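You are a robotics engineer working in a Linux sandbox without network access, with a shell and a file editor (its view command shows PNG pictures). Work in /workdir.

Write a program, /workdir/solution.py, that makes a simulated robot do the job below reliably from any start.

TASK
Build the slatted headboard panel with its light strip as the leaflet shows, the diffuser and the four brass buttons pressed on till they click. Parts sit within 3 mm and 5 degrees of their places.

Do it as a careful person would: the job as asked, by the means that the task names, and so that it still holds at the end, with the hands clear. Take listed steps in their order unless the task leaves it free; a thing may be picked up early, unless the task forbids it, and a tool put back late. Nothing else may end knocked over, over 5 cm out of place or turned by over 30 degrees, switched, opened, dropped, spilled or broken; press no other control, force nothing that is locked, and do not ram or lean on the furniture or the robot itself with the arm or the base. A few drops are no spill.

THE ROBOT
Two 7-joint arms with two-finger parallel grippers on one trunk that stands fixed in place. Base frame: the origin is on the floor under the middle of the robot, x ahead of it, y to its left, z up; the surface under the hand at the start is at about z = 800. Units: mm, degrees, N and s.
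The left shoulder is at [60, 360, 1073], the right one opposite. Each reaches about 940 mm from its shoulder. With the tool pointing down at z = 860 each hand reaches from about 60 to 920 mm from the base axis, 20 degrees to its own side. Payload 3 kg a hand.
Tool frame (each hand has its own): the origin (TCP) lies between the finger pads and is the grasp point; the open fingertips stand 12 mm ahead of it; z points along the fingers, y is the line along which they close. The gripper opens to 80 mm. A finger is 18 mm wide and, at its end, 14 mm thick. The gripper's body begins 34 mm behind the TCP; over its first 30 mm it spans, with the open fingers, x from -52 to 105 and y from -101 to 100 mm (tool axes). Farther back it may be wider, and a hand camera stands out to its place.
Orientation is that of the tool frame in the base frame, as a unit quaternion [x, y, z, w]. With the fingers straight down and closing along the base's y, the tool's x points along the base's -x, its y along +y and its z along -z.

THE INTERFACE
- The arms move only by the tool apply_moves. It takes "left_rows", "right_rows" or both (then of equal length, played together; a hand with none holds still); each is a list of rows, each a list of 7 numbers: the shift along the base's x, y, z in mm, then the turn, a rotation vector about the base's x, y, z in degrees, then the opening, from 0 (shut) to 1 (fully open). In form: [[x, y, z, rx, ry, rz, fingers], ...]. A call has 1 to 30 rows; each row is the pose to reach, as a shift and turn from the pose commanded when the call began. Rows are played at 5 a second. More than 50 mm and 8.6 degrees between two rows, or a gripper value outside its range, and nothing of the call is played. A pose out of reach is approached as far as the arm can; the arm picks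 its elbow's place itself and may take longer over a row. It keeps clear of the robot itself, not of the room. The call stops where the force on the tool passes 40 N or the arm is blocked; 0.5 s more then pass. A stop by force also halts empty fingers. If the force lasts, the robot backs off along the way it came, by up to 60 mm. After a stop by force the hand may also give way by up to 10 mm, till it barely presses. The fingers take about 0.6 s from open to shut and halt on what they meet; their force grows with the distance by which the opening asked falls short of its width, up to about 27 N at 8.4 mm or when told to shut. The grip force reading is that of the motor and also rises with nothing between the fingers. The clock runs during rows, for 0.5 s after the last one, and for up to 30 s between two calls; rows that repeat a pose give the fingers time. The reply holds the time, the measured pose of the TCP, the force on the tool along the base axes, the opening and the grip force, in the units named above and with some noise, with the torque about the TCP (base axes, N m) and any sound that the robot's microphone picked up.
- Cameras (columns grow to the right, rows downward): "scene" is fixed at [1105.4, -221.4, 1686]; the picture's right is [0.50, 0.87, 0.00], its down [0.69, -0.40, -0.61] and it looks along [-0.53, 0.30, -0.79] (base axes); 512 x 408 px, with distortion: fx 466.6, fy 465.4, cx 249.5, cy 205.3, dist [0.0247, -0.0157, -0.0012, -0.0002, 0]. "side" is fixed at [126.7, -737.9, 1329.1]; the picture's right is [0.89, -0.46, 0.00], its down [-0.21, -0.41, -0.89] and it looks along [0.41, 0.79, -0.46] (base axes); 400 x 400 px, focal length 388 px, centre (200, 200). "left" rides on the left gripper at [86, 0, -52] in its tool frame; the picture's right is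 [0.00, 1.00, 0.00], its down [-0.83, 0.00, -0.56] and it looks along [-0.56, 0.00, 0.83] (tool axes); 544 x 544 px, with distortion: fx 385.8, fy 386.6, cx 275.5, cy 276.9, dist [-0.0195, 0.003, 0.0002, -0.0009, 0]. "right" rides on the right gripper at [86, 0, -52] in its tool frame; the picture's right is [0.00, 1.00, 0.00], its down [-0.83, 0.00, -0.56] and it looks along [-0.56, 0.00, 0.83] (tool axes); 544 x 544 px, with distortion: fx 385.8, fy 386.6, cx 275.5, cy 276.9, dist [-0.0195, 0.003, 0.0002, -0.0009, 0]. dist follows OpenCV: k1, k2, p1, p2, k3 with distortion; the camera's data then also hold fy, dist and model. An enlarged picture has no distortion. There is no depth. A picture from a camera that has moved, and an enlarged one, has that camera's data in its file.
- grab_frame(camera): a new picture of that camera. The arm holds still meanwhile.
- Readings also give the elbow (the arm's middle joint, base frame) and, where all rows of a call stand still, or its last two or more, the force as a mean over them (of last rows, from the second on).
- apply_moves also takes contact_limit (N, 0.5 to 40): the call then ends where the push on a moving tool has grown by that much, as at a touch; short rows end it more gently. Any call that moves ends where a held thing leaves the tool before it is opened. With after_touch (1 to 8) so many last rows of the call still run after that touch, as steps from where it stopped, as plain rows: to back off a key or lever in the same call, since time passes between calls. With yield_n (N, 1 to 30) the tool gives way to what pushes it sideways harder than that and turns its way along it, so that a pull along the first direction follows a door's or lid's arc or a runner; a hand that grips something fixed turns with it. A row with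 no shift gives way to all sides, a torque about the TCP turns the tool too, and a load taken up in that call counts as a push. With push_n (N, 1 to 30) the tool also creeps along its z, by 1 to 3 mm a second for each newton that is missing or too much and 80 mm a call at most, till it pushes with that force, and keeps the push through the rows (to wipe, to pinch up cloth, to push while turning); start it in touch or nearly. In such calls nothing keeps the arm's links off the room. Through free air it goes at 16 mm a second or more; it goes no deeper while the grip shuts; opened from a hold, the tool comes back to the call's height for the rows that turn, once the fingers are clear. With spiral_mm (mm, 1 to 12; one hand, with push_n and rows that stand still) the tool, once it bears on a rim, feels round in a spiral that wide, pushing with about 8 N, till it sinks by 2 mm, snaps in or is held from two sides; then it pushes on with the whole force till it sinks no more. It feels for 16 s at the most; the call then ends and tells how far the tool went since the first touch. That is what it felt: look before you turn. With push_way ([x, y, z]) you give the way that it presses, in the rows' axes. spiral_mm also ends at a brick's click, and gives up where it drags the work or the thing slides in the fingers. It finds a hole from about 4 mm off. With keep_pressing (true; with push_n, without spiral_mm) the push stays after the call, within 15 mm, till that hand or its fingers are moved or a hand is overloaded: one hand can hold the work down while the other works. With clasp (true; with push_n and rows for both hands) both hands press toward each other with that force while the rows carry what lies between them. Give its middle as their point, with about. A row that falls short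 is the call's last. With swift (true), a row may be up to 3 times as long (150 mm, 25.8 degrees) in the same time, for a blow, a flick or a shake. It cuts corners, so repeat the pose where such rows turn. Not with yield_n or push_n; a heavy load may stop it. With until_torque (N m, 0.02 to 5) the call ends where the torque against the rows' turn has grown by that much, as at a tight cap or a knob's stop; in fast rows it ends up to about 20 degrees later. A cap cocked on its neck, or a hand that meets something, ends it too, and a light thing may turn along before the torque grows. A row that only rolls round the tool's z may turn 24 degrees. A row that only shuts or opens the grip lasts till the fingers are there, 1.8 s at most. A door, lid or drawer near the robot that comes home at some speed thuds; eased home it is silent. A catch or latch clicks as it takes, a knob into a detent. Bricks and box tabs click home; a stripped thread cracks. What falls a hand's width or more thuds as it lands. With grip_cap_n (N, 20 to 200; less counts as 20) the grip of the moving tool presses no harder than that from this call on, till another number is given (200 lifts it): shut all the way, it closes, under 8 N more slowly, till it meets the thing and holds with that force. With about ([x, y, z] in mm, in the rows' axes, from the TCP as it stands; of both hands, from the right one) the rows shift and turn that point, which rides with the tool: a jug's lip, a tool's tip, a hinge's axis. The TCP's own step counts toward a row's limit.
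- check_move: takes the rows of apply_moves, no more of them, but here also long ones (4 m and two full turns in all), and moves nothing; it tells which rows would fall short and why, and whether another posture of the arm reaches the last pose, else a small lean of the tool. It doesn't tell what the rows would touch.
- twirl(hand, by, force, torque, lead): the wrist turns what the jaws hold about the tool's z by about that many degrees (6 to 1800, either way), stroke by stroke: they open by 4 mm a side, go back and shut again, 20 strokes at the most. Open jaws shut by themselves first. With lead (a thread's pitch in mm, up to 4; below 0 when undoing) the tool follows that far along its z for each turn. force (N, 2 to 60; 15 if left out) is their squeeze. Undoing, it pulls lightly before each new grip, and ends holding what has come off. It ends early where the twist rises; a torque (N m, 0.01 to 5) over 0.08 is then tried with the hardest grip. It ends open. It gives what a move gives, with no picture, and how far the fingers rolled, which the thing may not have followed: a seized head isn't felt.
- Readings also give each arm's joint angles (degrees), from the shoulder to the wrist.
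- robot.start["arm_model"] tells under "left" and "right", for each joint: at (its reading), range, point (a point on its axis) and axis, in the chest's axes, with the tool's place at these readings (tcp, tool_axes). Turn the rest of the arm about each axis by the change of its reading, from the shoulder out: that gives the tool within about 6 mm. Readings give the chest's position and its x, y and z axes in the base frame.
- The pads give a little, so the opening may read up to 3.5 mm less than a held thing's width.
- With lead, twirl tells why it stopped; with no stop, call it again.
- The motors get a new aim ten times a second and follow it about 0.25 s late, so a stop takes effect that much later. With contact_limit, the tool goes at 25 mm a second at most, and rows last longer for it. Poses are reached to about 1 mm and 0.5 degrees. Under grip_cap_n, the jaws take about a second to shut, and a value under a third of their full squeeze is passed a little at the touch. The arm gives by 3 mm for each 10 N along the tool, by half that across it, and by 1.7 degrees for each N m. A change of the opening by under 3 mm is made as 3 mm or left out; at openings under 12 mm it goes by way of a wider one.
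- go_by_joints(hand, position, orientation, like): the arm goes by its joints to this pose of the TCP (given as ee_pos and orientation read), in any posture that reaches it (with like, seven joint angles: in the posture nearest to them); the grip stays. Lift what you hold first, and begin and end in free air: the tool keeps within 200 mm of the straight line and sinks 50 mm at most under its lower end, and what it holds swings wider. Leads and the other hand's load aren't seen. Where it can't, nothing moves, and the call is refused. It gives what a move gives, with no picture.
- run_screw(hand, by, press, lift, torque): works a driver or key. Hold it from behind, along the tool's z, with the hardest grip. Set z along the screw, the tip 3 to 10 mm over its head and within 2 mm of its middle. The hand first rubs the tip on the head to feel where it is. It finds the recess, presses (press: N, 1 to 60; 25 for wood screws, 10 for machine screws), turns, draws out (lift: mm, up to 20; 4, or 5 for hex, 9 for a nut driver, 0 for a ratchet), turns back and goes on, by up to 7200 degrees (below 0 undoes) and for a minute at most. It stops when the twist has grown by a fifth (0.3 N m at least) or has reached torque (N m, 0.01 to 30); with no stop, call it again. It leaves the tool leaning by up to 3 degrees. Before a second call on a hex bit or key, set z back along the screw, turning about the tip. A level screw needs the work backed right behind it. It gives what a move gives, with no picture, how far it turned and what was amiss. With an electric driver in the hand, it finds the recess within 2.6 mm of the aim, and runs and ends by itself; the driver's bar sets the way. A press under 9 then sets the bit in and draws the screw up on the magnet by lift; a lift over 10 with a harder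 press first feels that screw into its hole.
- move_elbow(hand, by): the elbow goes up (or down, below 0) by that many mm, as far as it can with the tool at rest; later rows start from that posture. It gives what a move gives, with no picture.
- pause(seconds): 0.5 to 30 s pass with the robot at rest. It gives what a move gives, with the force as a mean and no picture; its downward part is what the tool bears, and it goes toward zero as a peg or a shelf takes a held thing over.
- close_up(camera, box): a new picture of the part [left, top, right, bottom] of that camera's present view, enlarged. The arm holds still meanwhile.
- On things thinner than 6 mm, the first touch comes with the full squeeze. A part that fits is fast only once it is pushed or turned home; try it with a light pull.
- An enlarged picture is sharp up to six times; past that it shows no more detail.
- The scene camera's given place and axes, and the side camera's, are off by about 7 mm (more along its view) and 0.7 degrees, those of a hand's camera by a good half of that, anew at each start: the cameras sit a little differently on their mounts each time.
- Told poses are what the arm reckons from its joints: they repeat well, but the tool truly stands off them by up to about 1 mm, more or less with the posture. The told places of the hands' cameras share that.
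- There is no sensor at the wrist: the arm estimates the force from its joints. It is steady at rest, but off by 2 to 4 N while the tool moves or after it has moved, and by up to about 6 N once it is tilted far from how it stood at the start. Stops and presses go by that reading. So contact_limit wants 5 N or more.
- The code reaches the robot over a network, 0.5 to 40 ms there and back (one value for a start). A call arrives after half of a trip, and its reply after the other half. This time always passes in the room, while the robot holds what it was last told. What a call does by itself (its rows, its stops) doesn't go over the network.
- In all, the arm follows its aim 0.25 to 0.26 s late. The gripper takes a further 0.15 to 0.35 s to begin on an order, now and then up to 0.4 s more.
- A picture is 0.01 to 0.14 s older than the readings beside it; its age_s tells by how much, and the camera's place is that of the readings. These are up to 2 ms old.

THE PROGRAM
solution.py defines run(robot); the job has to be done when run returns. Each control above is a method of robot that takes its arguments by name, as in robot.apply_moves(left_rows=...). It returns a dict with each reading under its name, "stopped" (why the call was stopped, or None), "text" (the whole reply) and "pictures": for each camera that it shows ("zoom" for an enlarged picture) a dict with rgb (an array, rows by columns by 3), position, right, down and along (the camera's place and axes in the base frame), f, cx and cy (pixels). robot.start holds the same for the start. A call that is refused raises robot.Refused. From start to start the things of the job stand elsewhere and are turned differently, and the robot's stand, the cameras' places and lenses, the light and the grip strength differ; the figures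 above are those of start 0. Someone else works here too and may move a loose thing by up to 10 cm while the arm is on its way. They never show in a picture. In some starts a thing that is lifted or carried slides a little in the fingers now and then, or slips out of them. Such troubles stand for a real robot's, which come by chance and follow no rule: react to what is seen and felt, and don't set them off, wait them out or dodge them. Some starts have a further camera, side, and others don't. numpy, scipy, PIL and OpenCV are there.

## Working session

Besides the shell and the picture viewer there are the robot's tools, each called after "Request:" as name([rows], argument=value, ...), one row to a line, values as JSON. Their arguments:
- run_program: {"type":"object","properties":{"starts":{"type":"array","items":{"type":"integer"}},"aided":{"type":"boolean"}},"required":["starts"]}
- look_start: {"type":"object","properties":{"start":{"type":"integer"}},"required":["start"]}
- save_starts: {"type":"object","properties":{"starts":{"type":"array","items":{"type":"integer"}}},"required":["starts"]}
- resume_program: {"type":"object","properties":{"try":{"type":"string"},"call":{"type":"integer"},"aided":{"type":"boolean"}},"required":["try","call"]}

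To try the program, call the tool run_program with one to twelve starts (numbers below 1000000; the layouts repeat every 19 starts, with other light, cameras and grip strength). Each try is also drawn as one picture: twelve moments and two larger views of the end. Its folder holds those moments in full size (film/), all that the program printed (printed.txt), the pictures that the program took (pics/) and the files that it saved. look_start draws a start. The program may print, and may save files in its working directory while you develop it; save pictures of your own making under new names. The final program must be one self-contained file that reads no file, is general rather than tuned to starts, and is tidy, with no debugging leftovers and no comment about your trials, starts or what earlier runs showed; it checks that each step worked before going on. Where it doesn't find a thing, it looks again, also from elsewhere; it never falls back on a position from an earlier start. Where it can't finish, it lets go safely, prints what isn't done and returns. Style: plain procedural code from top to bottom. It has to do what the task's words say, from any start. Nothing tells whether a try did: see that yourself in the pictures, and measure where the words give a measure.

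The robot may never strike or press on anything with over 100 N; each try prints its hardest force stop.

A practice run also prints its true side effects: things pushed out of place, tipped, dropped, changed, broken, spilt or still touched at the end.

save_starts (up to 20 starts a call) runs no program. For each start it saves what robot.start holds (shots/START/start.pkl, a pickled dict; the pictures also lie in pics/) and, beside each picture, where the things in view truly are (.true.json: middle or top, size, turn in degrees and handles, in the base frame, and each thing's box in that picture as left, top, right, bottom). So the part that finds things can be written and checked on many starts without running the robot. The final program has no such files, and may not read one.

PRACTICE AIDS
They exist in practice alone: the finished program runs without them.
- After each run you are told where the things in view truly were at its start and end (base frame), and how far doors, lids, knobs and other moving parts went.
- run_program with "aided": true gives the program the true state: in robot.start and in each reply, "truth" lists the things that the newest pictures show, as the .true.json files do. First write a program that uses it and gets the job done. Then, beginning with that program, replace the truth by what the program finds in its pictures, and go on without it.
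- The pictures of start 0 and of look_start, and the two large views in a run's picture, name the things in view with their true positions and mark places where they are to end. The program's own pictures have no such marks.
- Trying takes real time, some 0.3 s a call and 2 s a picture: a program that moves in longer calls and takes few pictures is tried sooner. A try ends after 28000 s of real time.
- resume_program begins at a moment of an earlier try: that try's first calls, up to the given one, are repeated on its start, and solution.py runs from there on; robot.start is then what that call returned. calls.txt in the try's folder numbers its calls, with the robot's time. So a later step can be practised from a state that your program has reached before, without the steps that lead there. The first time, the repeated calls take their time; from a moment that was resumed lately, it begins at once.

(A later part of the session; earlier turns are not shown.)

```bash
cd /workdir && cat src/g_arm.py src/h_survey.py
```

```text
# ---------------------------------------------------------------- moving the arms

DOWN = turn(y=180)
CAMERA_PLACE = np.array([86.0, 0.0, -52.0])
CAMERA_ANGLE = 34.2
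FINGER_POINTS = skin(finger_boxes(0)[:4], 3)
BODY_POINTS = np.vstack([
    skin([box(-21, 21, -101, 101, -46, -34), box(-52, -28, -18, 18, -60, -46), box(70, 106, -16, 16, -66, -42)], 7),
    skin([box(-32, 32, -103, 103, -110, -56), box(0, 110, -16, 16, -95, -66)], 14),
    *[circle(0, 0, z, 56, 20)[:, :3] for z in range(-280, -119, 20)]])
WRIST_POINTS = np.vstack([circle(0, 0, z, np.sqrt(62 ** 2 - z ** 2))[:, :3] for z in (-60, -45, -25, 0, 30)])
# A route is (level, shift along x at its start, in its middle, at its end).
ROUTES = sorted(((level, *shifts) for level in (0, 70, 100, 140, 200, 260, 330)
                 for shifts in ((0, 0, 0), (0, -90, 0), (0, 70, 0), (-80, 0, 0), (0, 0, -80), (-80, 0, -80), (0, -180, 0))),
                key=lambda route: 1.5 * max(route[0], 50) + sum(map(abs, route[1:])))


def reading(hand, name):
    return STATE['reply'][f'{hand}_{name}']


def tool_pose(hand):
    pose = shift(*reading(hand, 'ee_pos'))
    pose[:3, :3] = Rotation.from_quat(reading(hand, 'orientation')).as_matrix()
    return STATE['frame'][hand] @ pose


def in_base(hand, pose):
    return inverse(STATE['frame'][hand]) @ pose


def from_shoulder(hand, point):
    return point - apply(STATE['frame'][hand], [60, 360 * SIDE[hand], 1073])


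def lean_and_yaw(hand, tool):
    """The tool's lean from straight down, its yaw as the wrist has to take it, and the wrist's middle yaw."""
    axis = np.cross([0, 0, -1], tool[:3, 2])
    lean = axis / max(length(axis), 1e-9) * np.degrees(np.arctan2(length(axis), -tool[2, 2]))
    middle = heading(from_shoulder(hand, tool[:3, 3] - 207 * tool[:3, 2])) - 45 * SIDE[hand]
    yaw = heading((turn(*-lean) @ tool @ DOWN)[:, 0])
    return lean, middle + (yaw - middle + 180) % 360 - 180, middle


def wrist_and_forearm(hand, tool):
    """Roughly where the wrist lies from the shoulder, and how the forearm points, with the elbow up."""
    approach = tool[:3, 2]
    forearm = flange = from_shoulder(hand, tool[:3, 3] - 207 * approach)
    for _ in range(3):
        outward = forearm - (forearm @ approach) * approach
        wrist = flange - 88 * outward / length(outward)
        span = length(wrist)
        up = np.array([0, 0, 1]) - wrist[2] * wrist / span ** 2
        bend = np.arccos(np.clip((span ** 2 + 393 ** 2 - 327 ** 2) / (2 * span * 393), -1, 1)) + np.radians(12)
        forearm = np.cos(bend) * wrist / span - np.sin(bend) * up / length(up)
    return wrist, forearm


def reach(hand, tool):
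    """Roughly by how many mm the pose lies inside what the arm reaches."""
    wrist, forearm = wrist_and_forearm(hand, tool)
    _, yaw, middle = lean_and_yaw(hand, tool)
    return min(length(wrist) - 213, 715 - length(wrist), 3 * (160 - abs(yaw - middle)),
               3 * np.degrees(np.arccos(forearm @ tool[:3, 2])))


def between(hand, start, waypoints, step=45.0):
    """The poses of the rows that lead through these waypoints."""
    poses = []
    for goal in waypoints:
        (lean_a, yaw_a, _), (lean_b, yaw_b, _) = lean_and_yaw(hand, start), lean_and_yaw(hand, goal)
        swing = abs(yaw_b - yaw_a) + length(lean_b - lean_a)
        count = int(np.ceil(max(apart(start, goal)[0] / step, swing / 8, 0.01)))
        for done in np.arange(1, count + 1) / count:
            poses.append(shift(*(start + done * (goal - start))[:3, 3]) @ turn(*(lean_a + done * (lean_b - lean_a)))
                         @ turn(z=yaw_a + done * (yaw_b - yaw_a)) @ DOWN)
        start = goal
    return poses


def play(hand, poses, **options):
    """Sends one call of rows, and counts the clicks heard."""
    start = in_base(hand, STATE['aim'][hand])
    rows = [[*(pose - start)[:3, 3], *turn_vector(pose @ inverse(start)), STATE['opening'][hand] / 80]
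            for pose in (in_base(hand, pose) for pose in poses)]
    STATE['reply'] = STATE['robot'].apply_moves(**{f'{hand}_rows': np.array(rows).tolist()}, **options)
    STATE['aim'][hand] = poses[-1]
    STATE['clicks'] += any(line.startswith('heard') and ('snap' in line or 'click' in line)
                           for line in STATE['reply']['text'].splitlines())
    dbg_reply(hand, options)  #DBG


def move(hand, waypoints, step=45.0, **options):
    """Moves along straight lines. Returns whether the hand got to the end; if not, it rests where it got to."""
    poses = between(hand, STATE['aim'][hand], waypoints, step)
    poses.append(poses[-1])
    for first in range(0, len(poses), 30):
        play(hand, poses[first:first + 30], **options)
        aim = STATE['aim'][hand]
        if not STATE['reply']['stopped'] and not options and max(apart(tool_pose(hand), aim)) > 1.2:
            play(hand, [aim] * 3)
        distance, angle = apart(tool_pose(hand), aim)
        if STATE['reply']['stopped'] or distance > 4 or angle > 3:
            if not options or not STATE['reply']['stopped']: dbg('SHORT', hand, aim[:3, 3].round(), distance, angle, dbg_text(), reading(hand, 'joint angles'), reach(hand, aim))  #DBG
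            if not STATE['reply']['stopped']:
                play(hand, (between(hand, aim, [tool_pose(hand)]) + [tool_pose(hand)] * 2)[:30])
            STATE['aim'][hand] = tool_pose(hand)
            return False
        if not options:
            miss = inverse(aim) @ tool_pose(hand)
            STATE['aim'][hand] = aim @ twist((1 if distance > 1.5 else 0.4) * np.r_[miss[:3, 3], turn_vector(miss)])
    return True


def set_fingers(hand, opening):
    STATE['opening'][hand] = opening
    play(hand, [STATE['aim'][hand]] * 2)


def obstacles(without=()):
    """Relief maps of everything on the bench: one for the fingers, and a wider one for the rest of the hand."""
    parts = [part for part in STATE['parts'] if not any(part is other for other in without)]
    heights = np.maximum(relief(STATE['fixed'] + STATE['screens'][:1] + parts), STATE['clutter'])
    return cv2.dilate(heights, np.ones((3, 3))), cv2.dilate(heights, np.ones((7, 7)))


def overhang_gap(points):
    """How far the points stay from the noses of the drill and the glue gun, less a margin."""
    gaps = [np.inf]
    for nose in STATE['screens'][1:]:
        x, y, z = apply(inverse(nose['pose']), points).T
        for _, _, radius, foot, top in SHAPES[nose['kind']]['posts']:
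            gaps.append(np.max([np.hypot(x, y) - radius, foot - z, z - top], 0).min())
    return min(gaps) - 12


def clearance(maps, hand, tool, gap, load=()):
    """How far the fingers, the hand, the wrist and the points of the load stay from what is on the bench."""
    finger = FINGER_POINTS + [0, gap / 2, 0]
    fingers = apply(tool, np.vstack([finger, finger * [1, -1, 1]]))
    wrist = wrist_and_forearm(hand, tool)[0] - from_shoulder(hand, np.zeros(3))
    rest = np.vstack([apply(tool, np.vstack([BODY_POINTS, *load])), wrist + WRIST_POINTS])
    above = min((points[:, 2] - heights[cells(points)]).min() for points, heights in zip((fingers, rest), maps))
    return min(above, overhang_gap(np.vstack([fingers[::5], rest])))


def raised(pose, level):
    return shift(z=max(level - pose[2, 3], 0)) @ pose


def route(hand, goal, part):
    """The waypoints of a low and short way to the goal that is clear and in reach, or None."""
    start, maps, gap = STATE['aim'][hand], obstacles([part]), max(STATE['opening'][hand], reading(hand, 'finger_gap'))
    load = [apply(part['hold'], skin(SHAPES[part['kind']]['boxes'], 8))] if part else []
    wanted = min(18, *(clearance(maps, hand, pose, gap, load) - 1 for pose in (start, goal)))
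    best, best_fault = None, 10 * max(wanted, 3)
    for level, back_out, detour, come_in in ROUTES:
        if 0 < level < min(start[2, 3], goal[2, 3]):
            continue
        leave, arrive = shift(x=back_out) @ start, shift(x=come_in) @ goal
        a, b = raised(leave, level), raised(arrive, level)
        straight = between(hand, a, [b], 20)
        ways = [leave, a] + [shift(x=detour) @ straight[len(straight) // 2]] * (detour != 0) + [b, arrive, goal]
        ways = [way for way, last in zip(ways, [start] + ways) if max(apart(way, last)) > 1e-3] or [goal]
        poses = between(hand, start, ways, 20)
        fault = shortfall = max(0, *(3 - reach(hand, pose) for pose in poses))
        for pose in poses:
            if fault < best_fault:
                fault = max(fault, shortfall + 10 * (wanted - clearance(maps, hand, pose, gap, load)))
        if fault == 0:
            return ways
        if fault < best_fault:
            best, best_fault = ways, fault
    dbg('POOR ROUTE', hand, best_fault, start[:3, 3].round(), goal[:3, 3].round())  #DBG
    return best


def unwind(hand, part):
    """Brings the shoulder's joints back to their middle where the arm has wound itself round them."""
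    if abs(reading(hand, 'joint angles')[2]) < 50:
        return
    x, y, z = STATE['aim'][hand][:3, 3]
    level = shift(min(x, 20), y, max(z, 130)) @ turn(z=lean_and_yaw(hand, STATE['aim'][hand])[1]) @ DOWN
    ways = route(hand, level, part) or route(hand, raised(STATE['aim'][hand], 130), part)
    if ways and move(hand, ways):
        pose, joints = in_base(hand, STATE['aim'][hand]), reading(hand, 'joint angles')
        like = [-SIDE[hand] * float(heading(from_shoulder(hand, level[:3, 3]))), 10, 0, joints[3], 0, joints[5], joints[6]]
        orientation = Rotation.from_matrix(pose[:3, :3]).as_quat()
        with suppress(STATE['robot'].Refused):
            STATE['reply'] = STATE['robot'].go_by_joints(hand=hand, position=pose[:3, 3].tolist(),
                                                         orientation=orientation.tolist(), like=like)
        dbg('UNWIND', hand, joints, reading(hand, 'joint angles'))  #DBG
        STATE['aim'][hand] = tool_pose(hand)


def travel(hand, goal, part=None):
    """Takes the hand, and the part in it, to the goal. Returns whether it got there."""
    for _ in range(2):
        unwind(hand, part)
        ways = route(hand, goal, part)
        if ways and move(hand, ways):
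            return True
        if not ways or STATE['reply']['stopped']:
            break
    return False


def park(hand):
    """Takes the hand out of the way, to its own side."""
    goal = STATE['frame'][hand] @ shift(330, 640 * SIDE[hand], 1180) @ turn(z=20 * SIDE[hand]) @ DOWN
    if apart(STATE['aim'][hand], goal)[0] > 20 and not travel(hand, goal):
        move(hand, [raised(STATE['aim'][hand], goal[2, 3]), goal])


def take_turn(hand):
    """Only one hand works over the bench at a time."""
    park(other_hand(hand))
    STATE['hand'] = hand


def other_hand(hand):
    return HANDS[hand == HANDS[0]]


# ---------------------------------------------------------------- looking

def snap(hand):
    STATE['reply'] = {**STATE['reply'], **STATE['robot'].grab_frame(camera=hand)}
    return make_view(hand, STATE['reply']['pictures'][hand], tool_pose(hand), reading(hand, 'finger_gap'))


def view_pose(point, distance, yaw, tilt):
    """The tool's pose for a look at the point, which then lies a little above the picture's middle."""
    attitude = turn(z=yaw) @ turn(y=CAMERA_ANGLE - tilt - 6) @ DOWN
    sight = apply(turn(z=yaw) @ turn(y=-tilt), [0, 0, -1])
    return shift(*(point - distance * sight - apply(attitude, CAMERA_PLACE))) @ attitude


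def find_viewpoint(hand, point, distance, yaw, tilt, maps):
    """The pose nearest to the wanted look that is clear, in reach and not screened."""
    changes = lattice((0, 40, 90), (0, -20, 20, -40, 40, -70, 70), (0, -10, 10, -20, 20, -32))
    for farther, swing, nod in changes[np.argsort(abs(changes) @ [0.3, 0.7, 1], kind='stable')]:
        tool = view_pose(point, distance + farther, yaw + swing, tilt + nod)
        screened = any(behind(np.array([point]), apply(tool, CAMERA_PLACE), screen['pose'], SHAPES[screen['kind']]['boxes'], 4)[0]
                       for screen in STATE['screens'] if point[2] < 100)
        if not screened and reach(hand, tool) > 25 and clearance(maps, hand, tool, 80) > 25:
            return tool
    return None


def look(hand, point, looks):
    """Pictures of the point; each look is (distance, swing from the arm's own direction, tilt)."""
    take_turn(hand)
    STATE['opening'][hand] = 80
    views, maps, point = [], obstacles(), np.array(point, float)
    goals = [find_viewpoint(hand, point, distance, heading(from_shoulder(hand, point)) + swing, tilt, maps)
             for distance, swing, tilt in looks]
    goals = [goal for goal in goals if goal is not None]
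    while goals:
        yaw = lean_and_yaw(hand, STATE['aim'][hand])[1]
        if travel(hand, goals.pop(int(np.argmin([abs(lean_and_yaw(hand, goal)[1] - yaw) for goal in goals])))):
            views.append(snap(hand))
    return views


def looking_hand(point):
    """The hand that is at work, unless the point lies much better for the other one."""
    spans = {hand: length(from_shoulder(hand, point)[:2]) for hand in HANDS}
    hand = STATE['hand']
    return hand if spans[hand] < max(800, spans[other_hand(hand)]) else other_hand(hand)


# ---------------------------------------------------------------- getting to know the bench

WANTED = {'batten': 2, 'channel': 1, 'strip': 1, 'diffuser': 1, 'oak slat': 4, 'walnut slat': 2, 'rail': 2, 'button': 4}
ZONES = ((20, 350), (10, -340), (-90, 0))
FAR_ZONES = ((-110, 470), (170, 430), (-110, -480), (140, -450), (90, 120), (90, -120), (-130, 200), (-130, -200))


def change_frame(hand, panel):
    """From now on this hand's poses are given in the frame of the panel."""
    STATE['frame'][hand] = inverse(panel) @ STATE['frame'][hand]
    STATE['aim'][hand] = inverse(panel) @ STATE['aim'][hand]


def find_panel():
    """Looks for the panel from high above. Returns the view that shows it, or None."""
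    for hand, y in (('left', 80), ('right', -80), ('left', 300), ('right', -300)):
        take_turn(hand)
        middle = np.array([530, y, 800 - TABLE_LEVEL])
        move(hand, [view_pose(middle, 500, 0, 8)])
        view = snap(hand)
        panel = spot_panel(view, middle)
        if panel is not None:
            panel = fit_pose([view], 'panel', panel, (4, 4, 0, 0, 0, 2))
            if clarity([view], 'panel', panel) > 0.4:
                for each in HANDS:
                    change_frame(each, panel)
                return {**view, **{key: inverse(panel) @ view[key] for key in ('told', 'eye', 'tool')}}
    return None


def measure_screen(views, screen, spread, leads=((0, 0),)):
    """Fits something tall, starting at each of these shifts from where it is thought to be."""
    kind = screen['kind']
    poses = [search_pose(views, kind, shift(*lead) @ screen['pose'], spread) for lead in leads]
    poses = [fit_pose(views, kind, pose, np.divide(spread, 3)) for pose in poses]
    screen['pose'] = max(poses, key=lambda pose: share(support(views, kind, pose)[0]))
    dbg(screen['kind'], screen['pose'][:3, 3], heading(screen['pose'][:, 0]), share(support(views, kind, screen['pose'])[0]))  #DBG


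def calibrate_hand(hand):
    for distance in (330, 370):
        views = look(hand, (0, 0, 0), [(distance, -65, 25), (distance, 0, 38), (distance, 65, 25)])
        across = np.cross([0, 0, 1], from_shoulder(hand, np.zeros(3)))
        for way in (-90, 90):
            views += look(hand, way * across / length(across), [(distance + 60, 0, 5)])
        panel = calibrate(hand, views, np.eye(4))
        if panel is not None:
            dbg('calibrated', hand, len(views), STATE['dbg'][0][:12], np.median(abs(STATE['dbg'][1])))  #DBG
            STATE['tint'][hand] = board_colour([{**view, **{key: inverse(panel) @ view[key] for key in ('eye', 'tool')}} for view in views])
            change_frame(hand, panel)
            return True
    return False


def stereo_heights(views, points):
    """How high the marks and edges over these points lie that two views show alike; elsewhere, the table's level."""
    baseline = (views[0]['eye'] - views[-1]['eye'])[:3, 3] * [1, 1, 0]
    step, levels, matches = baseline / (length(baseline) + 1e-9), np.arange(TABLE_LEVEL, 80, 2), []
    for level in levels:
        spots = points * [1, 1, 0] + [0, 0, level]
        a, b = (np.log((sample(view['image'], project(view, spots - step)) + 8)
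                       / (sample(view['image'], project(view, spots + step)) + 8)) for view in (views[0], views[-1]))
        matches.append(2 * cv2.blur((a * b).sum(2), (5, 5)) / (cv2.blur((a * a + b * b).sum(2), (5, 5)) + 0.008))
    heights = levels[np.argmax(matches, 0)]
    rivals = np.where(abs(levels[:, None, None] - heights) > 9, matches, 0).max(0)
    return cv2.erode(np.where(np.max(matches, 0) > np.maximum(rivals + 0.2, 0.65), heights, TABLE_LEVEL), np.ones((2, 2)))


def note_clutter(views, middle, half):
    """Whatever else stands on the table counts as an obstacle: what stands out clearly, and what is faint but big."""
    unlike = np.inf
    for view, rise in product(views, (2, 14)):
        image, points, seen = top_view(view, (*middle, TABLE_LEVEL + rise), half, CELL, STATE['screens'] + STATE['parts'])
        shades, beside = shade_of(view, cv2.blur(image, (3, 3))), on_bench(points) & (off_board(points) > 4)
        change = length((shades - np.median(shades[seen & beside], 0)) / (0.7, 0.055, 0.09))
        unlike = np.minimum(unlike, np.where(seen, change, np.inf) * np.where(beside, 1, np.nan))
    heights, free = stereo_heights(views, points), np.isfinite(unlike)
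    for limit, least, lowest in ((2.2, 5, TABLE_LEVEL), (0.9, 9, TABLE_LEVEL + 24)):
        odd = cv2.morphologyEx((free & (unlike > limit)).astype(np.uint8), cv2.MORPH_OPEN, np.ones((least, least)))
        free &= odd == 0
        for contour in cv2.findContours(odd, cv2.RETR_EXTERNAL, cv2.CHAIN_APPROX_SIMPLE)[0]:
            patch = cv2.fillConvexPoly(np.zeros_like(odd), cv2.convexHull(contour), 1)
            width = 2 * CELL * cv2.distanceTransform(patch, cv2.DIST_L2, 3).max()
            likely = np.sort(heights[(patch > 0) & (heights > lowest) & (heights < TABLE_LEVEL + 1.8 * width)])
            np.maximum.at(STATE['clutter'], cells(points[patch > 0]), max([*likely[-5:-4], TABLE_LEVEL]))


def note_part(part):
    """Adds a part to those known, and takes it out of the clutter. Of each kind only the likeliest are kept."""
    row, column = cells(part['pose'][:3, 3])
    if abs(STATE['clutter'][row, column] - part['pose'][2, 3] - 10) < 12:
        cv2.floodFill(STATE['clutter'], None, (int(column), int(row)), TABLE_LEVEL)
    size = SHAPES[part['kind']]['size'] / 2 + 3
    around = apply(part['pose'], lattice(*[np.arange(-half, half, 1.3) for half in size[:2]], [0]))
    STATE['clutter'][cells(around[on_bench(around)])] = TABLE_LEVEL
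    STATE['parts'].append(part)
    same = sorted(parts_of(part['kind']), key=lambda other: -other['clarity'] - other['placed'])
    for extra in same[WANTED[part['kind']]:]:
        forget(extra)


def forget(part):
    STATE['parts'] = [other for other in STATE['parts'] if other is not part]


def parts_of(kind):
    return [part for part in STATE['parts'] if part['kind'] == kind]


def loose_parts():
    return [part for part in STATE['parts'] if not part['placed']]


def neighbours(part):
    return STATE['fixed'][:1] + STATE['screens'] + [other for other in STATE['parts'] if other is not part]


def refit(views, part, up=(0, 0, 1)):
    """Fits a part from where it was last seen. Returns the pose, and how clearly each edge sample shows."""
    kind, rise = part['kind'], abs(up @ part['pose'][:3, :3])
    views, others = edge_views(kind, views), neighbours(part)
    pose = fit_pose(views, kind, part['pose'], np.r_[1.5 - 1.1 * rise, (0.4 + 0.3 * rise) * (kind != 'button')], others)
    return pose, support(views, kind, pose, others)[0]


def take_stock(views, middle, half):
    """Checks the known parts against the views and looks for the missing and doubtful ones. Returns those found."""
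    for part in loose_parts():
        values = refit(views, part)[1]
        if len(values) > 25 and values.mean() < 0.35:
            part['clarity'] = min(part['clarity'], values.mean())
    sure = [part for part in STATE['parts'] if part['placed'] or part['clarity'] > SURE]
    kinds = [kind for kind in WANTED if sum(part['kind'] == kind for part in sure) < WANTED[kind]]
    hints = [part for part in loose_parts() if part['clarity'] <= SURE and part['kind'] != 'button' and over_panel(part['pose'][:3, 3])]
    found = find_bars(views, kinds, middle, half, sure, hints)
    if 'button' in kinds:
        found += find_buttons(views, middle, half, sure + found)
    for part in found:
        rivals = [other for other in loose_parts() if overlap(part, other) > 0.3]
        if all(other['clarity'] < part['clarity'] for other in rivals):
            for other in rivals:
                part['misses'] = other['misses']
                forget(other)
            note_part(part)
    dbg_save('stock', views=[view['call'] for view in views], middle=middle, half=half, sure=sure, kinds=kinds, hints=hints, found=found)  #DBG
    return [part for part in found if any(part is other for other in STATE['parts'])]


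def scan(middle, distance=450):
    """Looks over a zone of the bench and notes the parts there. Returns the views."""
    middle = np.array([*middle, BOARD_LEVEL], float)
    hand = min(HANDS, key=lambda hand: length(from_shoulder(hand, middle)) - 150 * (hand == STATE['hand']))
    views = look(hand, middle, [(distance, -35, 16), (distance, 35, 16)])
    take_stock(views, middle, 0.62 * distance)
    dbg_parts('scan')  #DBG
    return views


def survey():
    """Finds the panel, calibrates both hands on it and takes stock of the parts. Returns whether that worked."""
    for hand in HANDS:
        move(hand, [raised(STATE['aim'][hand], 1200)])
    view = find_panel()
    if view is None:
        return False
    STATE['fixed'] = [make_thing('panel', np.eye(4)), make_thing('jig', np.eye(4))]
    for zone in KEEP_OUT:
        rows, columns = cells(np.array(zone))
        STATE['clutter'][rows[0]:rows[1] + 1, columns[0]:columns[1] + 1] = 400
    STATE['screens'] = leaflet, *noses = [make_thing('leaflet', shift(158, 0, TABLE_LEVEL)),
                                          make_thing('drill', shift(180, 380, 180) @ turn(y=90)),
                                          make_thing('glue gun', shift(110, -550, 100) @ turn(z=-60) @ turn(y=90))]
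    measure_screen([view], leaflet, (7, 10, 0, 0, 0, 2.5), lattice(range(-15, 46, 15), range(-100, 101, 20)))
    for hand, zone, nose in zip(HANDS, ZONES, noses):
        if not calibrate_hand(hand):
            return False
        measure_screen(look(hand, apply(nose['pose'], [0, 0, 60]), [(300, -35, 30), (300, 35, 30)]), nose, (4, 15, 20, 2, 0, 0))
        views = scan(zone)
        if views:
            note_clutter(views, np.add(zone, (80, 0)), 260)
    measure_screen(scan(ZONES[2]), leaflet, (5, 7, 0, 0, 0, 1.5), lattice((-12, 0, 12), (-15, 0, 15)))
    return True


def inspect(part):
    """Takes a close look at a loose part. Returns the part as freshly measured, or None where it is gone."""
    kind, size = part['kind'], SHAPES[part['kind']]['size'][0]
    distance = max(1.15 * size + 60, 170)
    for _ in range(2):
        place = part['pose'][:3, 3]
        views = look(looking_hand(place), place, [(distance, -35, 26), (distance, 35, 26)])
        for other in loose_parts():
            if other['kind'] == kind and length(other['pose'][:3, 3] - place) < 30:
                other['clarity'] = min(other['clarity'], DOUBTFUL)
        found = [other for other in take_stock(views, place, size / 2 + 100) if other['kind'] == kind]
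        forget(part)
        if not found:
            dbg('GONE', kind, place)  #DBG
            return None
        part = min(found, key=lambda other: length(other['pose'][:3, 3] - place) - 150 * other['clarity'])
        dbg_part('inspect', part)  #DBG
        if len(views) == 2 and length(part['pose'][:3, 3] - place) < 40:
            break
    return part


def look_for(kind, place):
    """Looks for a part that has gone missing about this place, and on the panel, where it would be in the way."""
    for middle, distance in ((place[:2], 300), ((0, 0), 360), (place[:2], 450)):
        if sum(part['placed'] or part['clarity'] > 0.55 for part in parts_of(kind)) < WANTED[kind]:
            scan(middle, distance)


def locate(kind, seat):
    """A loose part of this kind, freshly measured. Searches the whole bench where none is known."""
    for zone in [None] + [(zone, 450) for zone in ZONES] + [(zone, 320) for zone in FAR_ZONES]:
        if zone:
            scan(*zone)
        for _ in range(WANTED[kind] + 1):
            loose = [part for part in loose_parts() if part['kind'] == kind]
            if not loose:
                break
            known = min(loose, key=lambda part: awkwardness(part, seat))
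            part = inspect(known)
            if part:
                return part
            look_for(kind, known['pose'][:3, 3])
    return None


def awkwardness(part, seat):
    """Parts that lie on the panel come first, and doubtful ones last."""
    place = part['pose'][:3, 3]
    return length(place - seat[:3, 3]) - 2000 * over_panel(place) + 1000 * (part['clarity'] < 0.6) + 100 * len(part['misses'])
```

```bash
cd /workdir && cat src/i_plan.py src/j_handle.py
```

```text
# ---------------------------------------------------------------- choosing a grasp
# For each kind: how deep the fingers reach down its sides, and how far from its middle toward the
# camera they take it (so that the camera sees an end or a hole); the better choices come first.

GRASPS = {
    'batten': ((17, 13, 9), (18, -18)),
    'channel': ((12, 8), (8, 20, 0, 35, -20)),
    'strip': ((4.5,), (0, 15, 28, -12)),
    'diffuser': ((7,), (8, 18, 30, 0)),
    'oak slat': ((12, 7), (8, 20, 0, 35, 50, -20)),
    'walnut slat': ((12, 7), (8, 20, 0, 35, 50, -20)),
    'rail': ((12,), (40,)),
    'button': ((11, 8), (0,)),
}
HOVER = 45
DOME_GAP = 13
PITCHES = (0, 12, -12, 24, 36)
TIPPING_PITCHES = (48, 42, 36, -30, -25, -20)
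SIDEWAYS = np.array([(0, 1, 0), (0, -1, 0), (1, 0, 0), (-1, 0, 0)])
SPARE_SPOTS = lattice((-165, -100, -30, 40), (0, -120, 120, -230, 230, -300, 300, -370, 370), (0, 90))


def is_upright(kind, pose):
    return tilt_of(pose) < (22 if kind == 'button' else 45)


def lean_of(kind, pose):
    """How far a bar is rolled off its side, where that is too far for the hand to follow; else 0."""
    frame = stance(kind, pose)[0]
    roll = np.degrees(np.arctan2(frame[2, 1], frame[2, 2]))
    return roll if kind != 'button' and abs(roll) > 18 else 0.0


def grasp_frame(part):
    """The part's frame with z upward and y across the jaws, and its size along those axes."""
    kind, pose = part['kind'], part['pose']
    if kind == 'button':
        yaw = heading(pose[:, 2]) * (abs(pose[2, 2]) <= 0.92)
        return shift(*pose[:3, 3]) @ turn(z=yaw), np.array([18, 18, 15 + 3 * length(pose[:2, 2])])
    (frame, size), upright = stance(kind, pose), turn(x=-lean_of(kind, pose))
    if kind == 'rail' and tilt_of(pose) > 162:  # its lip is out of the fingers' way
        return frame @ shift(y=5), size - [0, 10, 0]
    return frame @ upright, abs(upright[:3, :3]) @ size


def grasp_pose(frame, size, yaw, offset, depth, pitch):
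    """With a pitch above 0 the camera's side of the hand is raised."""
    tip = 12 * np.cos(np.radians(pitch)) + 9 * abs(np.sin(np.radians(pitch)))
    return frame @ turn(z=yaw) @ shift(pitch / 12 - offset, 0, size[2] / 2 + tip - depth) @ turn(y=pitch) @ DOWN


def grasps(part, depths, offsets, pitches):
    """The grasps that are clear and in reach, the best first."""
    frame, size = grasp_frame(part)
    maps, found = obstacles([part]), []
    any_way_round = part['kind'] == 'button' and abs(part['pose'][2, 2]) > 0.92
    for yaw, offset, depth, pitch in lattice(range(0, 360, 10 if any_way_round else 180), offsets, depths, pitches):
        if part['kind'] == 'button' and depth < 7 + abs(pitch) / 12:  # the pads would meet only its dome
            continue
        tool = grasp_pose(frame, size, yaw, offset, depth, pitch)
        misses = sum(distance < 8 and angle < 25 for distance, angle in (apart(tool, miss) for miss in part['misses']))
        for hand in HANDS:
            margin = min(reach(hand, tool), reach(hand, shift(z=HOVER) @ tool))
            if margin < 10 or clearance(maps, hand, shift(z=HOVER) @ tool, 60) < 4:
                continue
            rooms = [(min(clearance(maps, hand, tool, size[1] + play), 2), play) for play in (16, 9, 4)]
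            room, play = max(rooms, key=lambda pair: pair[0] + pair[1] / 40)
            cost = (12 * (2 - room) + (16 - play) / 2 + 2 * offsets.index(offset) + 8 * depths.index(depth)
                    + abs(pitch) / 2 + max(0, 50 - margin) / 4 + 6 * (hand != STATE['hand']) + 10 * misses)
            if room > 0:
                found.append({'hand': hand, 'tool': tool, 'up': np.array([0, 0, 1]), 'width': size[1], 'play': play,
                              'hold': inverse(tool) @ part['pose'], 'cost': cost})
    return sorted(found, key=lambda grasp: grasp['cost'])


def equal_poses(kind, pose):
    """The poses in which a part looks the same."""
    yaws = {'rail': (0,), 'button': range(0, 360, 15)}.get(kind, (0, 180))
    return [pose @ turn(z=yaw) for yaw in yaws]


def best_goal(hand, hold, goals, width, maps):
    """Of these poses for a held part, the one that suits the arm best, and its cost; None where none will do."""
    best, best_cost, yaw_now = None, np.inf, lean_and_yaw(hand, STATE['aim'][hand])[1]
    for goal in goals:
        tool = goal @ inverse(hold)
        margin = min(reach(hand, tool), reach(hand, shift(z=50) @ tool))
        _, yaw, middle = lean_and_yaw(hand, tool)
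        cost = max(0, 50 - margin) / 4 + abs(yaw - middle) / 60 + abs(yaw - yaw_now) / 200
        if margin >= 10 and cost < best_cost and clearance(maps, hand, tool, width + 4) > 0.5:
            best, best_cost = goal, cost
    return best, best_cost


def seat_maps(part):
    """What is in the way at a part's seat. The fingers just fit between the slats, so these are left out."""
    return obstacles([part] + [other for other in STATE['parts'] if other['placed'] and other['kind'] not in ('batten', 'button')])


def plan_seating(part, seat):
    """The cheapest grasp with which one hand brings the part straight to its seat, or None."""
    kind, maps, best = part['kind'], seat_maps(part), None
    for grasp in grasps(part, *GRASPS[kind], PITCHES):
        if best and grasp['cost'] >= best['cost']:
            break
        cost = grasp['cost'] + best_goal(grasp['hand'], grasp['hold'], equal_poses(kind, seat), grasp['width'], maps)[1]
        if cost < (best['cost'] if best else np.inf):
            best = {**grasp, 'cost': cost}
    return best


def plan_pick(part, seat):
    """The grasp for seating the part, else one for turning it over or for taking it to a better place. May be None."""
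    kind, (_, size) = part['kind'], grasp_frame(part)
    offsets = tuple(dict.fromkeys(way * min(span, size[0] / 2 - 9) for span in (18, 54, 90, 126) for way in (1, -1)))
    if is_upright(kind, part['pose']) and not lean_of(kind, part['pose']):
        options = [plan_seating(part, seat)]
        if options[0] is None:
            depths = GRASPS[kind][0]
            options = grasps(part, depths, offsets, PITCHES + (-24,)) or grasps(part, depths[:1], offsets, (42, 48))
    elif kind == 'button':
        options = grasps(part, (size[2] - 2, size[2] - 5, size[2] - 7), offsets, TIPPING_PITCHES + (0,))
        options.sort(key=lambda grasp: grasp['cost'] + 3 * min(tilt_of(turn(y=pitch) @ DOWN @ grasp['hold']) for pitch in (-25, 48)))
    else:
        depths = (0.62 * size[2], (0.5 if lean_of(kind, part['pose']) else 0.35) * size[2])
        options = (grasps(part, depths, (66 if size[0] == 160 else 54,), (0, 12))
                   or grasps(part, depths, offsets, PITCHES + (-24,)))
    return options[0] if options else None


def supposing(part, pose, plan, seat):
    """What this way of planning gives if the part lay in that pose."""
    kept, part['pose'] = part['pose'], pose
    grasp = plan(part, seat)
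    part['pose'] = kept
    return grasp


def find_blocker(part, seat):
    """A loose neighbour without which the part is much easier to take, and that can itself be taken; or None."""
    known, points = STATE['parts'], apply(part['pose'], skin(SHAPES[part['kind']]['boxes'], 20))
    grasp = plan_pick(part, seat)
    for other in loose_parts():
        gap = (abs(apply(inverse(other['pose']), points)) - SHAPES[other['kind']]['size'] / 2).max(1).min()
        if other is not part and gap < 100 and len(other['misses']) < 2:
            forget(other)
            freed = plan_pick(part, seat)
            STATE['parts'] = known
            if freed and (grasp is None or freed['cost'] < grasp['cost'] - 5) and plan_pick(other, seat):
                return other
    return None


def fingertip_poses(points, maps, gap=0):
    """The hands, with their poses, that can set their fingertips on one of these points."""
    tools = [shift(*point) @ turn(z=yaw) @ shift(z=12) @ DOWN for point in points for yaw in range(0, 360, 15)]
    return [(hand, tool) for hand in HANDS for tool in tools if reach(hand, tool) > 15 and clearance(maps, hand, tool, gap) > 0]


def slide_options(part, maps):
    """Ways of shifting a part along the bench: the fingertips' poses, the direction, and whether it is drawn.

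    A button goes with its dome between the fingers. A bar is pushed from behind, or else drawn by its top.
    """
    frame, size = grasp_frame(part)
    directions = [turn(z=yaw)[:3, 0] for yaw in range(0, 360, 15)]
    if part['kind'] == 'button':
        touches = fingertip_poses(apply(frame, [(0, 0, size[2] / 2 - 2)]), maps, DOME_GAP)
        return [([touch for touch in touches if abs(touch[1][:3, 1] @ way) > 0.95], way, True) for way in directions]
    options = []
    for way in SIDEWAYS:
        point = apply(frame, [0, 0, max(size[2] / 2 - 9, 3 - size[2] / 2)] - way * (size / 2 + 18))
        options.append((fingertip_poses([point], maps), frame[:3, :3] @ way * [1, 1, 0], False))
    touches = fingertip_poses(apply(frame, lattice((0, -0.25, 0.25), (0, -0.25, 0.25), [0.5]) * size), maps)
    return options + [(touches, way, True) for way in directions]


def plan_slide(part, seat):
    """Hand, pose, opening, way and manner for shifting the part to where it can be taken, or None."""
    (frame, size), maps, gap = grasp_frame(part), obstacles([part]), DOME_GAP * (part['kind'] == 'button')
    sole = apply(frame, lattice(np.linspace(-1, 1, 21), (-1, 1), (-1,)) * (size / 2 - [4, 4, 0]))
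    floor, best, best_cost = np.clip(maps[0][cells(sole)] - sole[:, 2], -3, 0), None, np.inf
    for (touches, direction, drawn), distance in product(slide_options(part, maps), (25, 50)):
        way, steps = distance * direction, np.linspace(8, distance, 8)[:, None] * direction
        unevenness = abs(np.maximum(maps[0][cells(sole + steps[:, None])] - sole[:, 2], -3) - floor).max()
        if best_cost < 20 + 25 * drawn or unevenness > 2.5:
            continue
        touch = next(((hand, tool) for hand, tool in touches if reach(hand, shift(*way) @ tool) > 15
                      and all(clearance(maps, hand, shift(*step) @ tool, gap) > 0 for step in steps)), None)
        grasp = touch and supposing(part, shift(*way) @ part['pose'], plan_pick, seat)
        if grasp and grasp['cost'] + 25 * drawn < best_cost:
            best, best_cost = (*touch, gap, way, drawn), grasp['cost'] + 25 * drawn
    return best


def plan_nudge(part, seat):
    """The same for a push on the part's top edge: toward upright or toward the open, and after each miss another way."""
    (frame, size), maps = grasp_frame(part), obstacles([part])
    pushes = [(side, 28 * frame[:3, :3] @ side * [1, 1, 0]) for side in SIDEWAYS]
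    pushes.sort(key=lambda push: push[1] @ part['pose'][:3, 2])
    if not lean_of(part['kind'], part['pose']):
        pushes.sort(key=lambda push: supposing(part, shift(*push[1]) @ part['pose'], plan_pick, seat) is None)
    first = len(part['misses']) % len(pushes)
    for (side, way), depth in product(pushes[first:] + pushes[:first], (12, 9, 6, 3.5)):
        for hand, tool in fingertip_poses([apply(frame, [0, 0, size[2] / 2 - depth] - side * (size / 2 + 18))], maps):
            if all(clearance(maps, hand, shift(*done * way) @ tool, 0) > 0 for done in np.linspace(0.2, 1.15, 6)):
                return hand, tool, 0, way, False
    return None


def spare_places(part, seat):
    """Level poses on free patches of the board: first those from where the part can be seated, the nearest first."""
    heights, size, second_best = obstacles([part])[1], SHAPES[part['kind']]['size'], []
    around = lattice(np.arange(-size[0] / 2 - 14, size[0] / 2 + 15, 4), np.arange(-size[1] / 2 - 18, size[1] / 2 + 19, 4), [0])
    sole = lattice([-0.45, 0.45], [-1, 1], [0]) * size
    distances = length(SPARE_SPOTS[:, :2] - seat[:2, 3]) + 0.5 * length(SPARE_SPOTS[:, :2] - part['pose'][:2, 3])
    for other in loose_parts():
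        if other['misses'] and other is not part:  # it needs the room
            distances += 5 * np.maximum(230 - length(SPARE_SPOTS[:, :2] - other['pose'][:2, 3]), 0)
    for x, y, yaw in SPARE_SPOTS[np.argsort(distances)]:
        place = shift(x, y, BOARD_LEVEL + size[2] / 2) @ turn(z=yaw)
        if heights[cells(apply(place, around))].max() < BOARD_LEVEL + 1 and off_board(apply(place, sole)).max() < -8:
            for pose in (place, place @ turn(z=180))[:1 + (part['kind'] == 'rail')]:
                plan = supposing(part, pose, plan_seating, seat)
                if plan and plan['cost'] < 25:
                    yield pose
                else:
                    second_best.append(pose)
    yield from second_best


def resting_goals(part, place):
    """Groups of poses in which the held part could be set down at this place, the better groups first.

    A bar keeps the side up that is up in the hand. A button is tipped as far toward standing as the hand can.
    """
    kind, in_hand = part['kind'], DOWN @ part['hold']
    if kind != 'button':
        frame, size = stance(kind, in_hand)
        fingertips = apply(inverse(frame) @ DOWN, [(-9, 0, 12), (9, 0, 12)])[:, 2].min()
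        level = shift(*place[:2, 3], BOARD_LEVEL + max(size[2] / 2, 1.5 - fingertips)) @ turn(z=heading(place[:, 0]))
        return [[pose @ inverse(frame) @ in_hand for pose in equal_poses(kind, level)]]
    attitudes = sorted((turn(y=pitch) @ shift(*-in_hand[:3, 3]) @ in_hand for pitch in TIPPING_PITCHES + PITCHES), key=tilt_of)
    return [[shift(*place[:2, 3], BOARD_LEVEL + 12) @ turn(z=yaw) @ attitude for yaw in range(0, 360, 30)] for attitude in attitudes[:3]]


# ---------------------------------------------------------------- picking and setting down

def hold_spread(part, hold, slide, nod, slack):
    """A spread for a part in the jaws, in its own axes: it can slide and nod between the pads, and little else."""
    across = abs(hold[1, :3])
    spread = np.r_[slide * (1 - across) + slack * across, nod * across + slack * (1 - across)]
    return spread * (1, 1, 1, 1, 1, part['kind'] != 'button')


def is_held(hand, part):
    return 'width' in part and 2.5 < reading(hand, 'finger_gap') < part['width'] + 2.5


def squared(kind, hold, gap):
    """The hold of a bar once the pads have rolled it flat: onto its nearer side, unless the gap tells otherwise."""
    roll, size = heading(hold[1, 1:3]), SHAPES[kind]['size']
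    quarter = min(range(-2, 3), key=lambda quarter: abs(roll - 90 * quarter) / 10 + abs(size[1 + quarter % 2] - gap))
    return hold @ turn(x=roll - 90 * quarter)


def back_off(hand, distance=40, way=(0, 0, 1)):
    move(hand, [shift(*np.multiply(way, distance)) @ STATE['aim'][hand]])


def let_go(hand, part, play, way=(0, 0, 1)):
    set_fingers(hand, part.pop('width') + play)
    back_off(hand, 40, way)


def take(part, grasp):
    """Checks from close by that the part is still where it was, and grips it. Returns whether that worked."""
    kind, hand, up, width = part['kind'], grasp['hand'], grasp['up'], grasp['width']
    pose, values = refit([snap(hand)], part, up)
    dbg('pick', kind, hand, 'cost', grasp['cost'], 'play', grasp['play'], 'hold', grasp['hold'][:3, 3], 'pitch', tilt_of(DOWN @ grasp['hold']), 'fix', (inverse(part['pose']) @ pose)[:3, 3], apart(pose, part['pose'])[1], 'support', values.mean(), len(values))  #DBG
    if share(values) < 0.5:
        return False
    part['pose'], tool = pose, pose @ inverse(grasp['hold'])
    set_fingers(hand, width + grasp['play'])
    move(hand, [shift(*HOVER * up) @ tool])
    if move(hand, [tool], 5, contact_limit=10) or apart(tool_pose(hand), tool)[0] < 2:
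        hold = inverse(tool_pose(hand)) @ pose
        hold[1, 3] = grasp['hold'][1, 3]
        dbg('  miss', (inverse(tool) @ tool_pose(hand))[:3, 3])  #DBG
        set_fingers(hand, 0)
        gap, leant = reading(hand, 'finger_gap'), kind != 'button' and abs(hold[1, :3]).max() < 0.96
        dbg('  gap', gap, leant)  #DBG
        if (3 if leant else width - 4) < gap < width + 2.5:
            part.update(hold=squared(kind, hold, gap) if leant else hold, width=min(width, gap + 2))
            return True
        set_fingers(hand, width + grasp['play'])
    dbg('  TAKE FAILED', (inverse(tool) @ tool_pose(hand))[:3, 3])  #DBG
    back_off(hand, HOVER, up)
    return False


def lift(hand, part, height):
    """Raises the held part, at first with care. One that sticks is let go. Returns whether it is up and in the hand."""
    start = STATE['aim'][hand]
    if move(hand, [shift(z=14) @ start], 5, contact_limit=25) and is_held(hand, part):
        move(hand, [shift(z=max(height, 14)) @ start], 12)
    elif is_held(hand, part):
        dbg('  STUCK', (tool_pose(hand) - start)[:3, 3], reading(hand, 'force'))  #DBG
        move(hand, [start], 5, contact_limit=10)
        let_go(hand, part, 3.5)
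        part['misses'].append(start)
        return False
    return still_held(hand, part)


def pick(part, grasp):
    """Lifts a part off the bench. Returns whether it is in the hand."""
    hand = grasp['hand']
    take_turn(hand)
    STATE['opening'][hand] = 60
    if not (travel(hand, shift(z=HOVER) @ grasp['tool']) and take(part, grasp)):
        part['misses'].append(grasp['tool'])
        return False
    return lift(hand, part, HOVER)


def still_held(hand, part):
    """Keeps track of a carried part. One that has slipped out is looked for under the hand."""
    part['pose'] = tool_pose(hand) @ part['hold']
    if is_held(hand, part):
        return True
    dbg('LOST', part['kind'], part['pose'][:3, 3], reading(hand, 'finger_gap'))  #DBG
    let_go(hand, part, 20)
    forget(part)
    look_for(part['kind'], part['pose'][:3, 3])
    return False


def measure_hold(hand, part):
    """Looks how the part sits in the fingers. Returns the view, or None where it can't be made out."""
    kind, view = part['kind'], snap(hand)
    views, part['pose'] = edge_views(kind, [view]), view['tool'] @ part['hold']
    ends_seen = (~support(views, kind, part['pose'])[1]).sum() > 5
    pose, best = None, 0.5
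    for slide, nod in ((1.2, 1), (3, 2)) if kind == 'button' else ((1.2, 1), (5, 5), (9, 10), (20, 2)):
        trial = search_pose(views, kind, part['pose'], hold_spread(part, part['hold'], slide, nod, 0.3))
        trial = fit_pose(views, kind, trial, hold_spread(part, part['hold'], 1.2, 1, 0.4))
        merit = clarity(views, kind, trial) if ends_seen else share(support(views, kind, trial)[0])
        if merit > best:
            pose, best = trial, merit + (0.1 if kind == 'button' else 0.05)
        if best > 0.8:
            break
    dbg_hover(view, part, pose)  #DBG
    if pose is None:
        dbg('  HOLD NOT SEEN', merit)  #DBG
        return None
    if kind == 'button':  # one view tells little about the distance of so small a thing
        sight = (pose - view['eye'])[:3, 3]
        pose = shift(*0.85 * sight * (sight @ (part['pose'] - pose)[:3, 3]) / (sight @ sight)) @ pose
    dbg('  hold change', (inverse(part['pose']) @ pose)[:3, 3], turn_vector(inverse(part['pose']) @ pose), 'merit', best - 0.05, slide)  #DBG
    part['pose'], part['hold'] = pose, inverse(view['tool']) @ pose
    return view


def carry(hand, part, goal):
    """Brings the held part to this pose in free air. Returns whether it is there."""
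    arrived = travel(hand, goal @ inverse(part['hold']), part)
    return still_held(hand, part) and arrived


def height_over(hand, part, goal):
    part['pose'] = tool_pose(hand) @ part['hold']
    return part['pose'][2, 3] - goal[2, 3]


def lower(hand, part, goal, force):
    """Lowers the held part till it bears. Returns how high above the goal it stays."""
    move(hand, [shift(z=-1.5) @ goal @ inverse(part['hold'])], 2.5, contact_limit=force)
    dbg('  lowered', (tool_pose(hand) @ part['hold'] - goal)[:3, 3], reading(hand, 'force'), bool(STATE['reply']['stopped']))  #DBG
    return height_over(hand, part, goal)


def set_down(hand, part, goal):
    """Sets the held part down on the board. Returns whether it got there."""
    if not carry(hand, part, shift(z=35) @ goal):
        return False
    if part['kind'] != 'button':
        measure_hold(hand, part)
    lower(hand, part, goal, 8)
    if not still_held(hand, part):
        return False
    let_go(hand, part, 12)
    return True


def put_aside(hand, part, seat):
    """Sets the held part down on a free patch of the board, or else right under the hand."""
    maps = obstacles([part])
    for place in islice(spare_places(part, seat), 12):
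        goals = (best_goal(hand, part['hold'], group, part['width'] + 8, maps)[0] for group in resting_goals(part, place))
        goal = next((goal for goal in goals if goal is not None), None)
        if goal is not None: dbg('aside', part['kind'], goal[:3, 3], tilt_of(goal))  #DBG
        if goal is not None and (set_down(hand, part, goal) or not is_held(hand, part)):
            return
    dbg('NO SPARE PLACE')  #DBG
    move(hand, [shift(z=TABLE_LEVEL - part['pose'][2, 3]) @ STATE['aim'][hand]], 4, contact_limit=7)
    part['pose'] = tool_pose(hand) @ part['hold']
    let_go(hand, part, 12)


def touch_down(hand, tool, gap=0):
    """Brings the fingertips down to just over this pose. Returns whether they got near it."""
    take_turn(hand)
    STATE['opening'][hand] = gap
    if not travel(hand, shift(z=30) @ tool):
        return False
    set_fingers(hand, gap)
    move(hand, [shift(z=8) @ tool], 5, contact_limit=9)
    return True


def slide(hand, tool, gap, way, drawn):
    """Shifts a part along the bench, drawn with a push on its top or pushed from behind. Returns the fingers' way."""
    travelled = np.zeros(2)
    if touch_down(hand, tool, gap):
        if move(hand, [shift(z=-4 * drawn) @ tool], 1.5, contact_limit=6) or drawn:
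            start = shift(z=-drawn * (1.5 if gap else 3.5)) @ STATE['aim'][hand]
            dbg('SLIDE', way, drawn, 'touch', tool_pose(hand)[2, 3] - tool[2, 3], reading(hand, 'force'))  #DBG
            move(hand, [start, shift(*1.15 * way) @ start], 3, contact_limit=22 if drawn else 10)
            dbg('  slid', (tool_pose(hand) - tool)[:3, 3], reading(hand, 'force'))  #DBG
            travelled = (tool_pose(hand) - tool)[:2, 3]
        back_off(hand, 30)
    return travelled


def move_aside(part, seat):
    """Takes a part that is in the way to a free patch of the board."""
    grasp = plan_pick(part, seat)
    if grasp and pick(part, grasp):
        put_aside(grasp['hand'], part, seat)


def make_room(part, seat):
    """For a part that the fingers can't get round: takes a neighbour away, slides it into the open, or nudges it."""
    blocker = find_blocker(part, seat)
    plan = not blocker and plan_slide(part, seat)
    nudge = not blocker and not plan and plan_nudge(part, seat)
    dbg('MAKE ROOM', part['kind'], blocker and blocker['kind'], plan and plan[3], nudge and nudge[3])  #DBG
    part['misses'].append(part['pose'])
    if plan:
        part.update(pose=shift(*slide(*plan)) @ part['pose'], misses=[])
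    elif nudge:
        slide(*nudge)
    elif blocker:
        blocker['misses'].append(blocker['pose'])
        blocker = inspect(blocker)
        if blocker:
            move_aside(blocker, seat)


def hand_over(giver, part):
    """Passes a bar to the other hand, which takes it a quarter turn further round. Returns whether that worked."""
    taker, kind, in_hand = other_hand(giver), part['kind'], DOWN @ part['hold']
    meeting = shift(*apply(STATE['frame'][giver], [440, 0, 0])[:2], 140)
    sides = {hand: meeting @ turn(x=-45 * SIDE[hand]) for hand in HANDS}
    roll, size = inverse(stance(kind, in_hand)[0]) @ in_hand, stance(kind, in_hand)[1][[0, 2, 1]]
    up = sides[taker][:3, 2]
    goal = max((sides[giver] @ turn(z=yaw) @ roll for yaw in (0, 180)), key=lambda pose: (pose[:3, 2] - 0.1 * pose[:3, 1]) @ up)
    if not carry(giver, part, goal) or measure_hold(giver, part) is None:
        return False
    given = apply(inverse(meeting), STATE['aim'][giver][:3, 3])[0]
    tool = grasp_pose(sides[taker], size, 180 * (given < 0), 108 - abs(given), min(10.5, 0.45 * size[2]), 0)
    tool = part['pose'] @ inverse(goal) @ tool
    grasp = {'hand': taker, 'up': up, 'width': size[1], 'play': 18, 'hold': inverse(tool) @ part['pose'], 'cost': 0}
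    STATE['opening'][taker], given_part = 60, dict(part)
    passed = travel(taker, shift(*200 * up) @ tool) and move(taker, [shift(*HOVER * up) @ tool], 25) and take(part, grasp)
    if passed:
        let_go(giver, given_part, 18, sides[giver][:3, 2])
    keeper, idle = (taker, giver) if passed else (giver, taker)
    back_off(idle, 160, sides[idle][:3, 2])
    take_turn(keeper)
    return still_held(keeper, part) and passed
```

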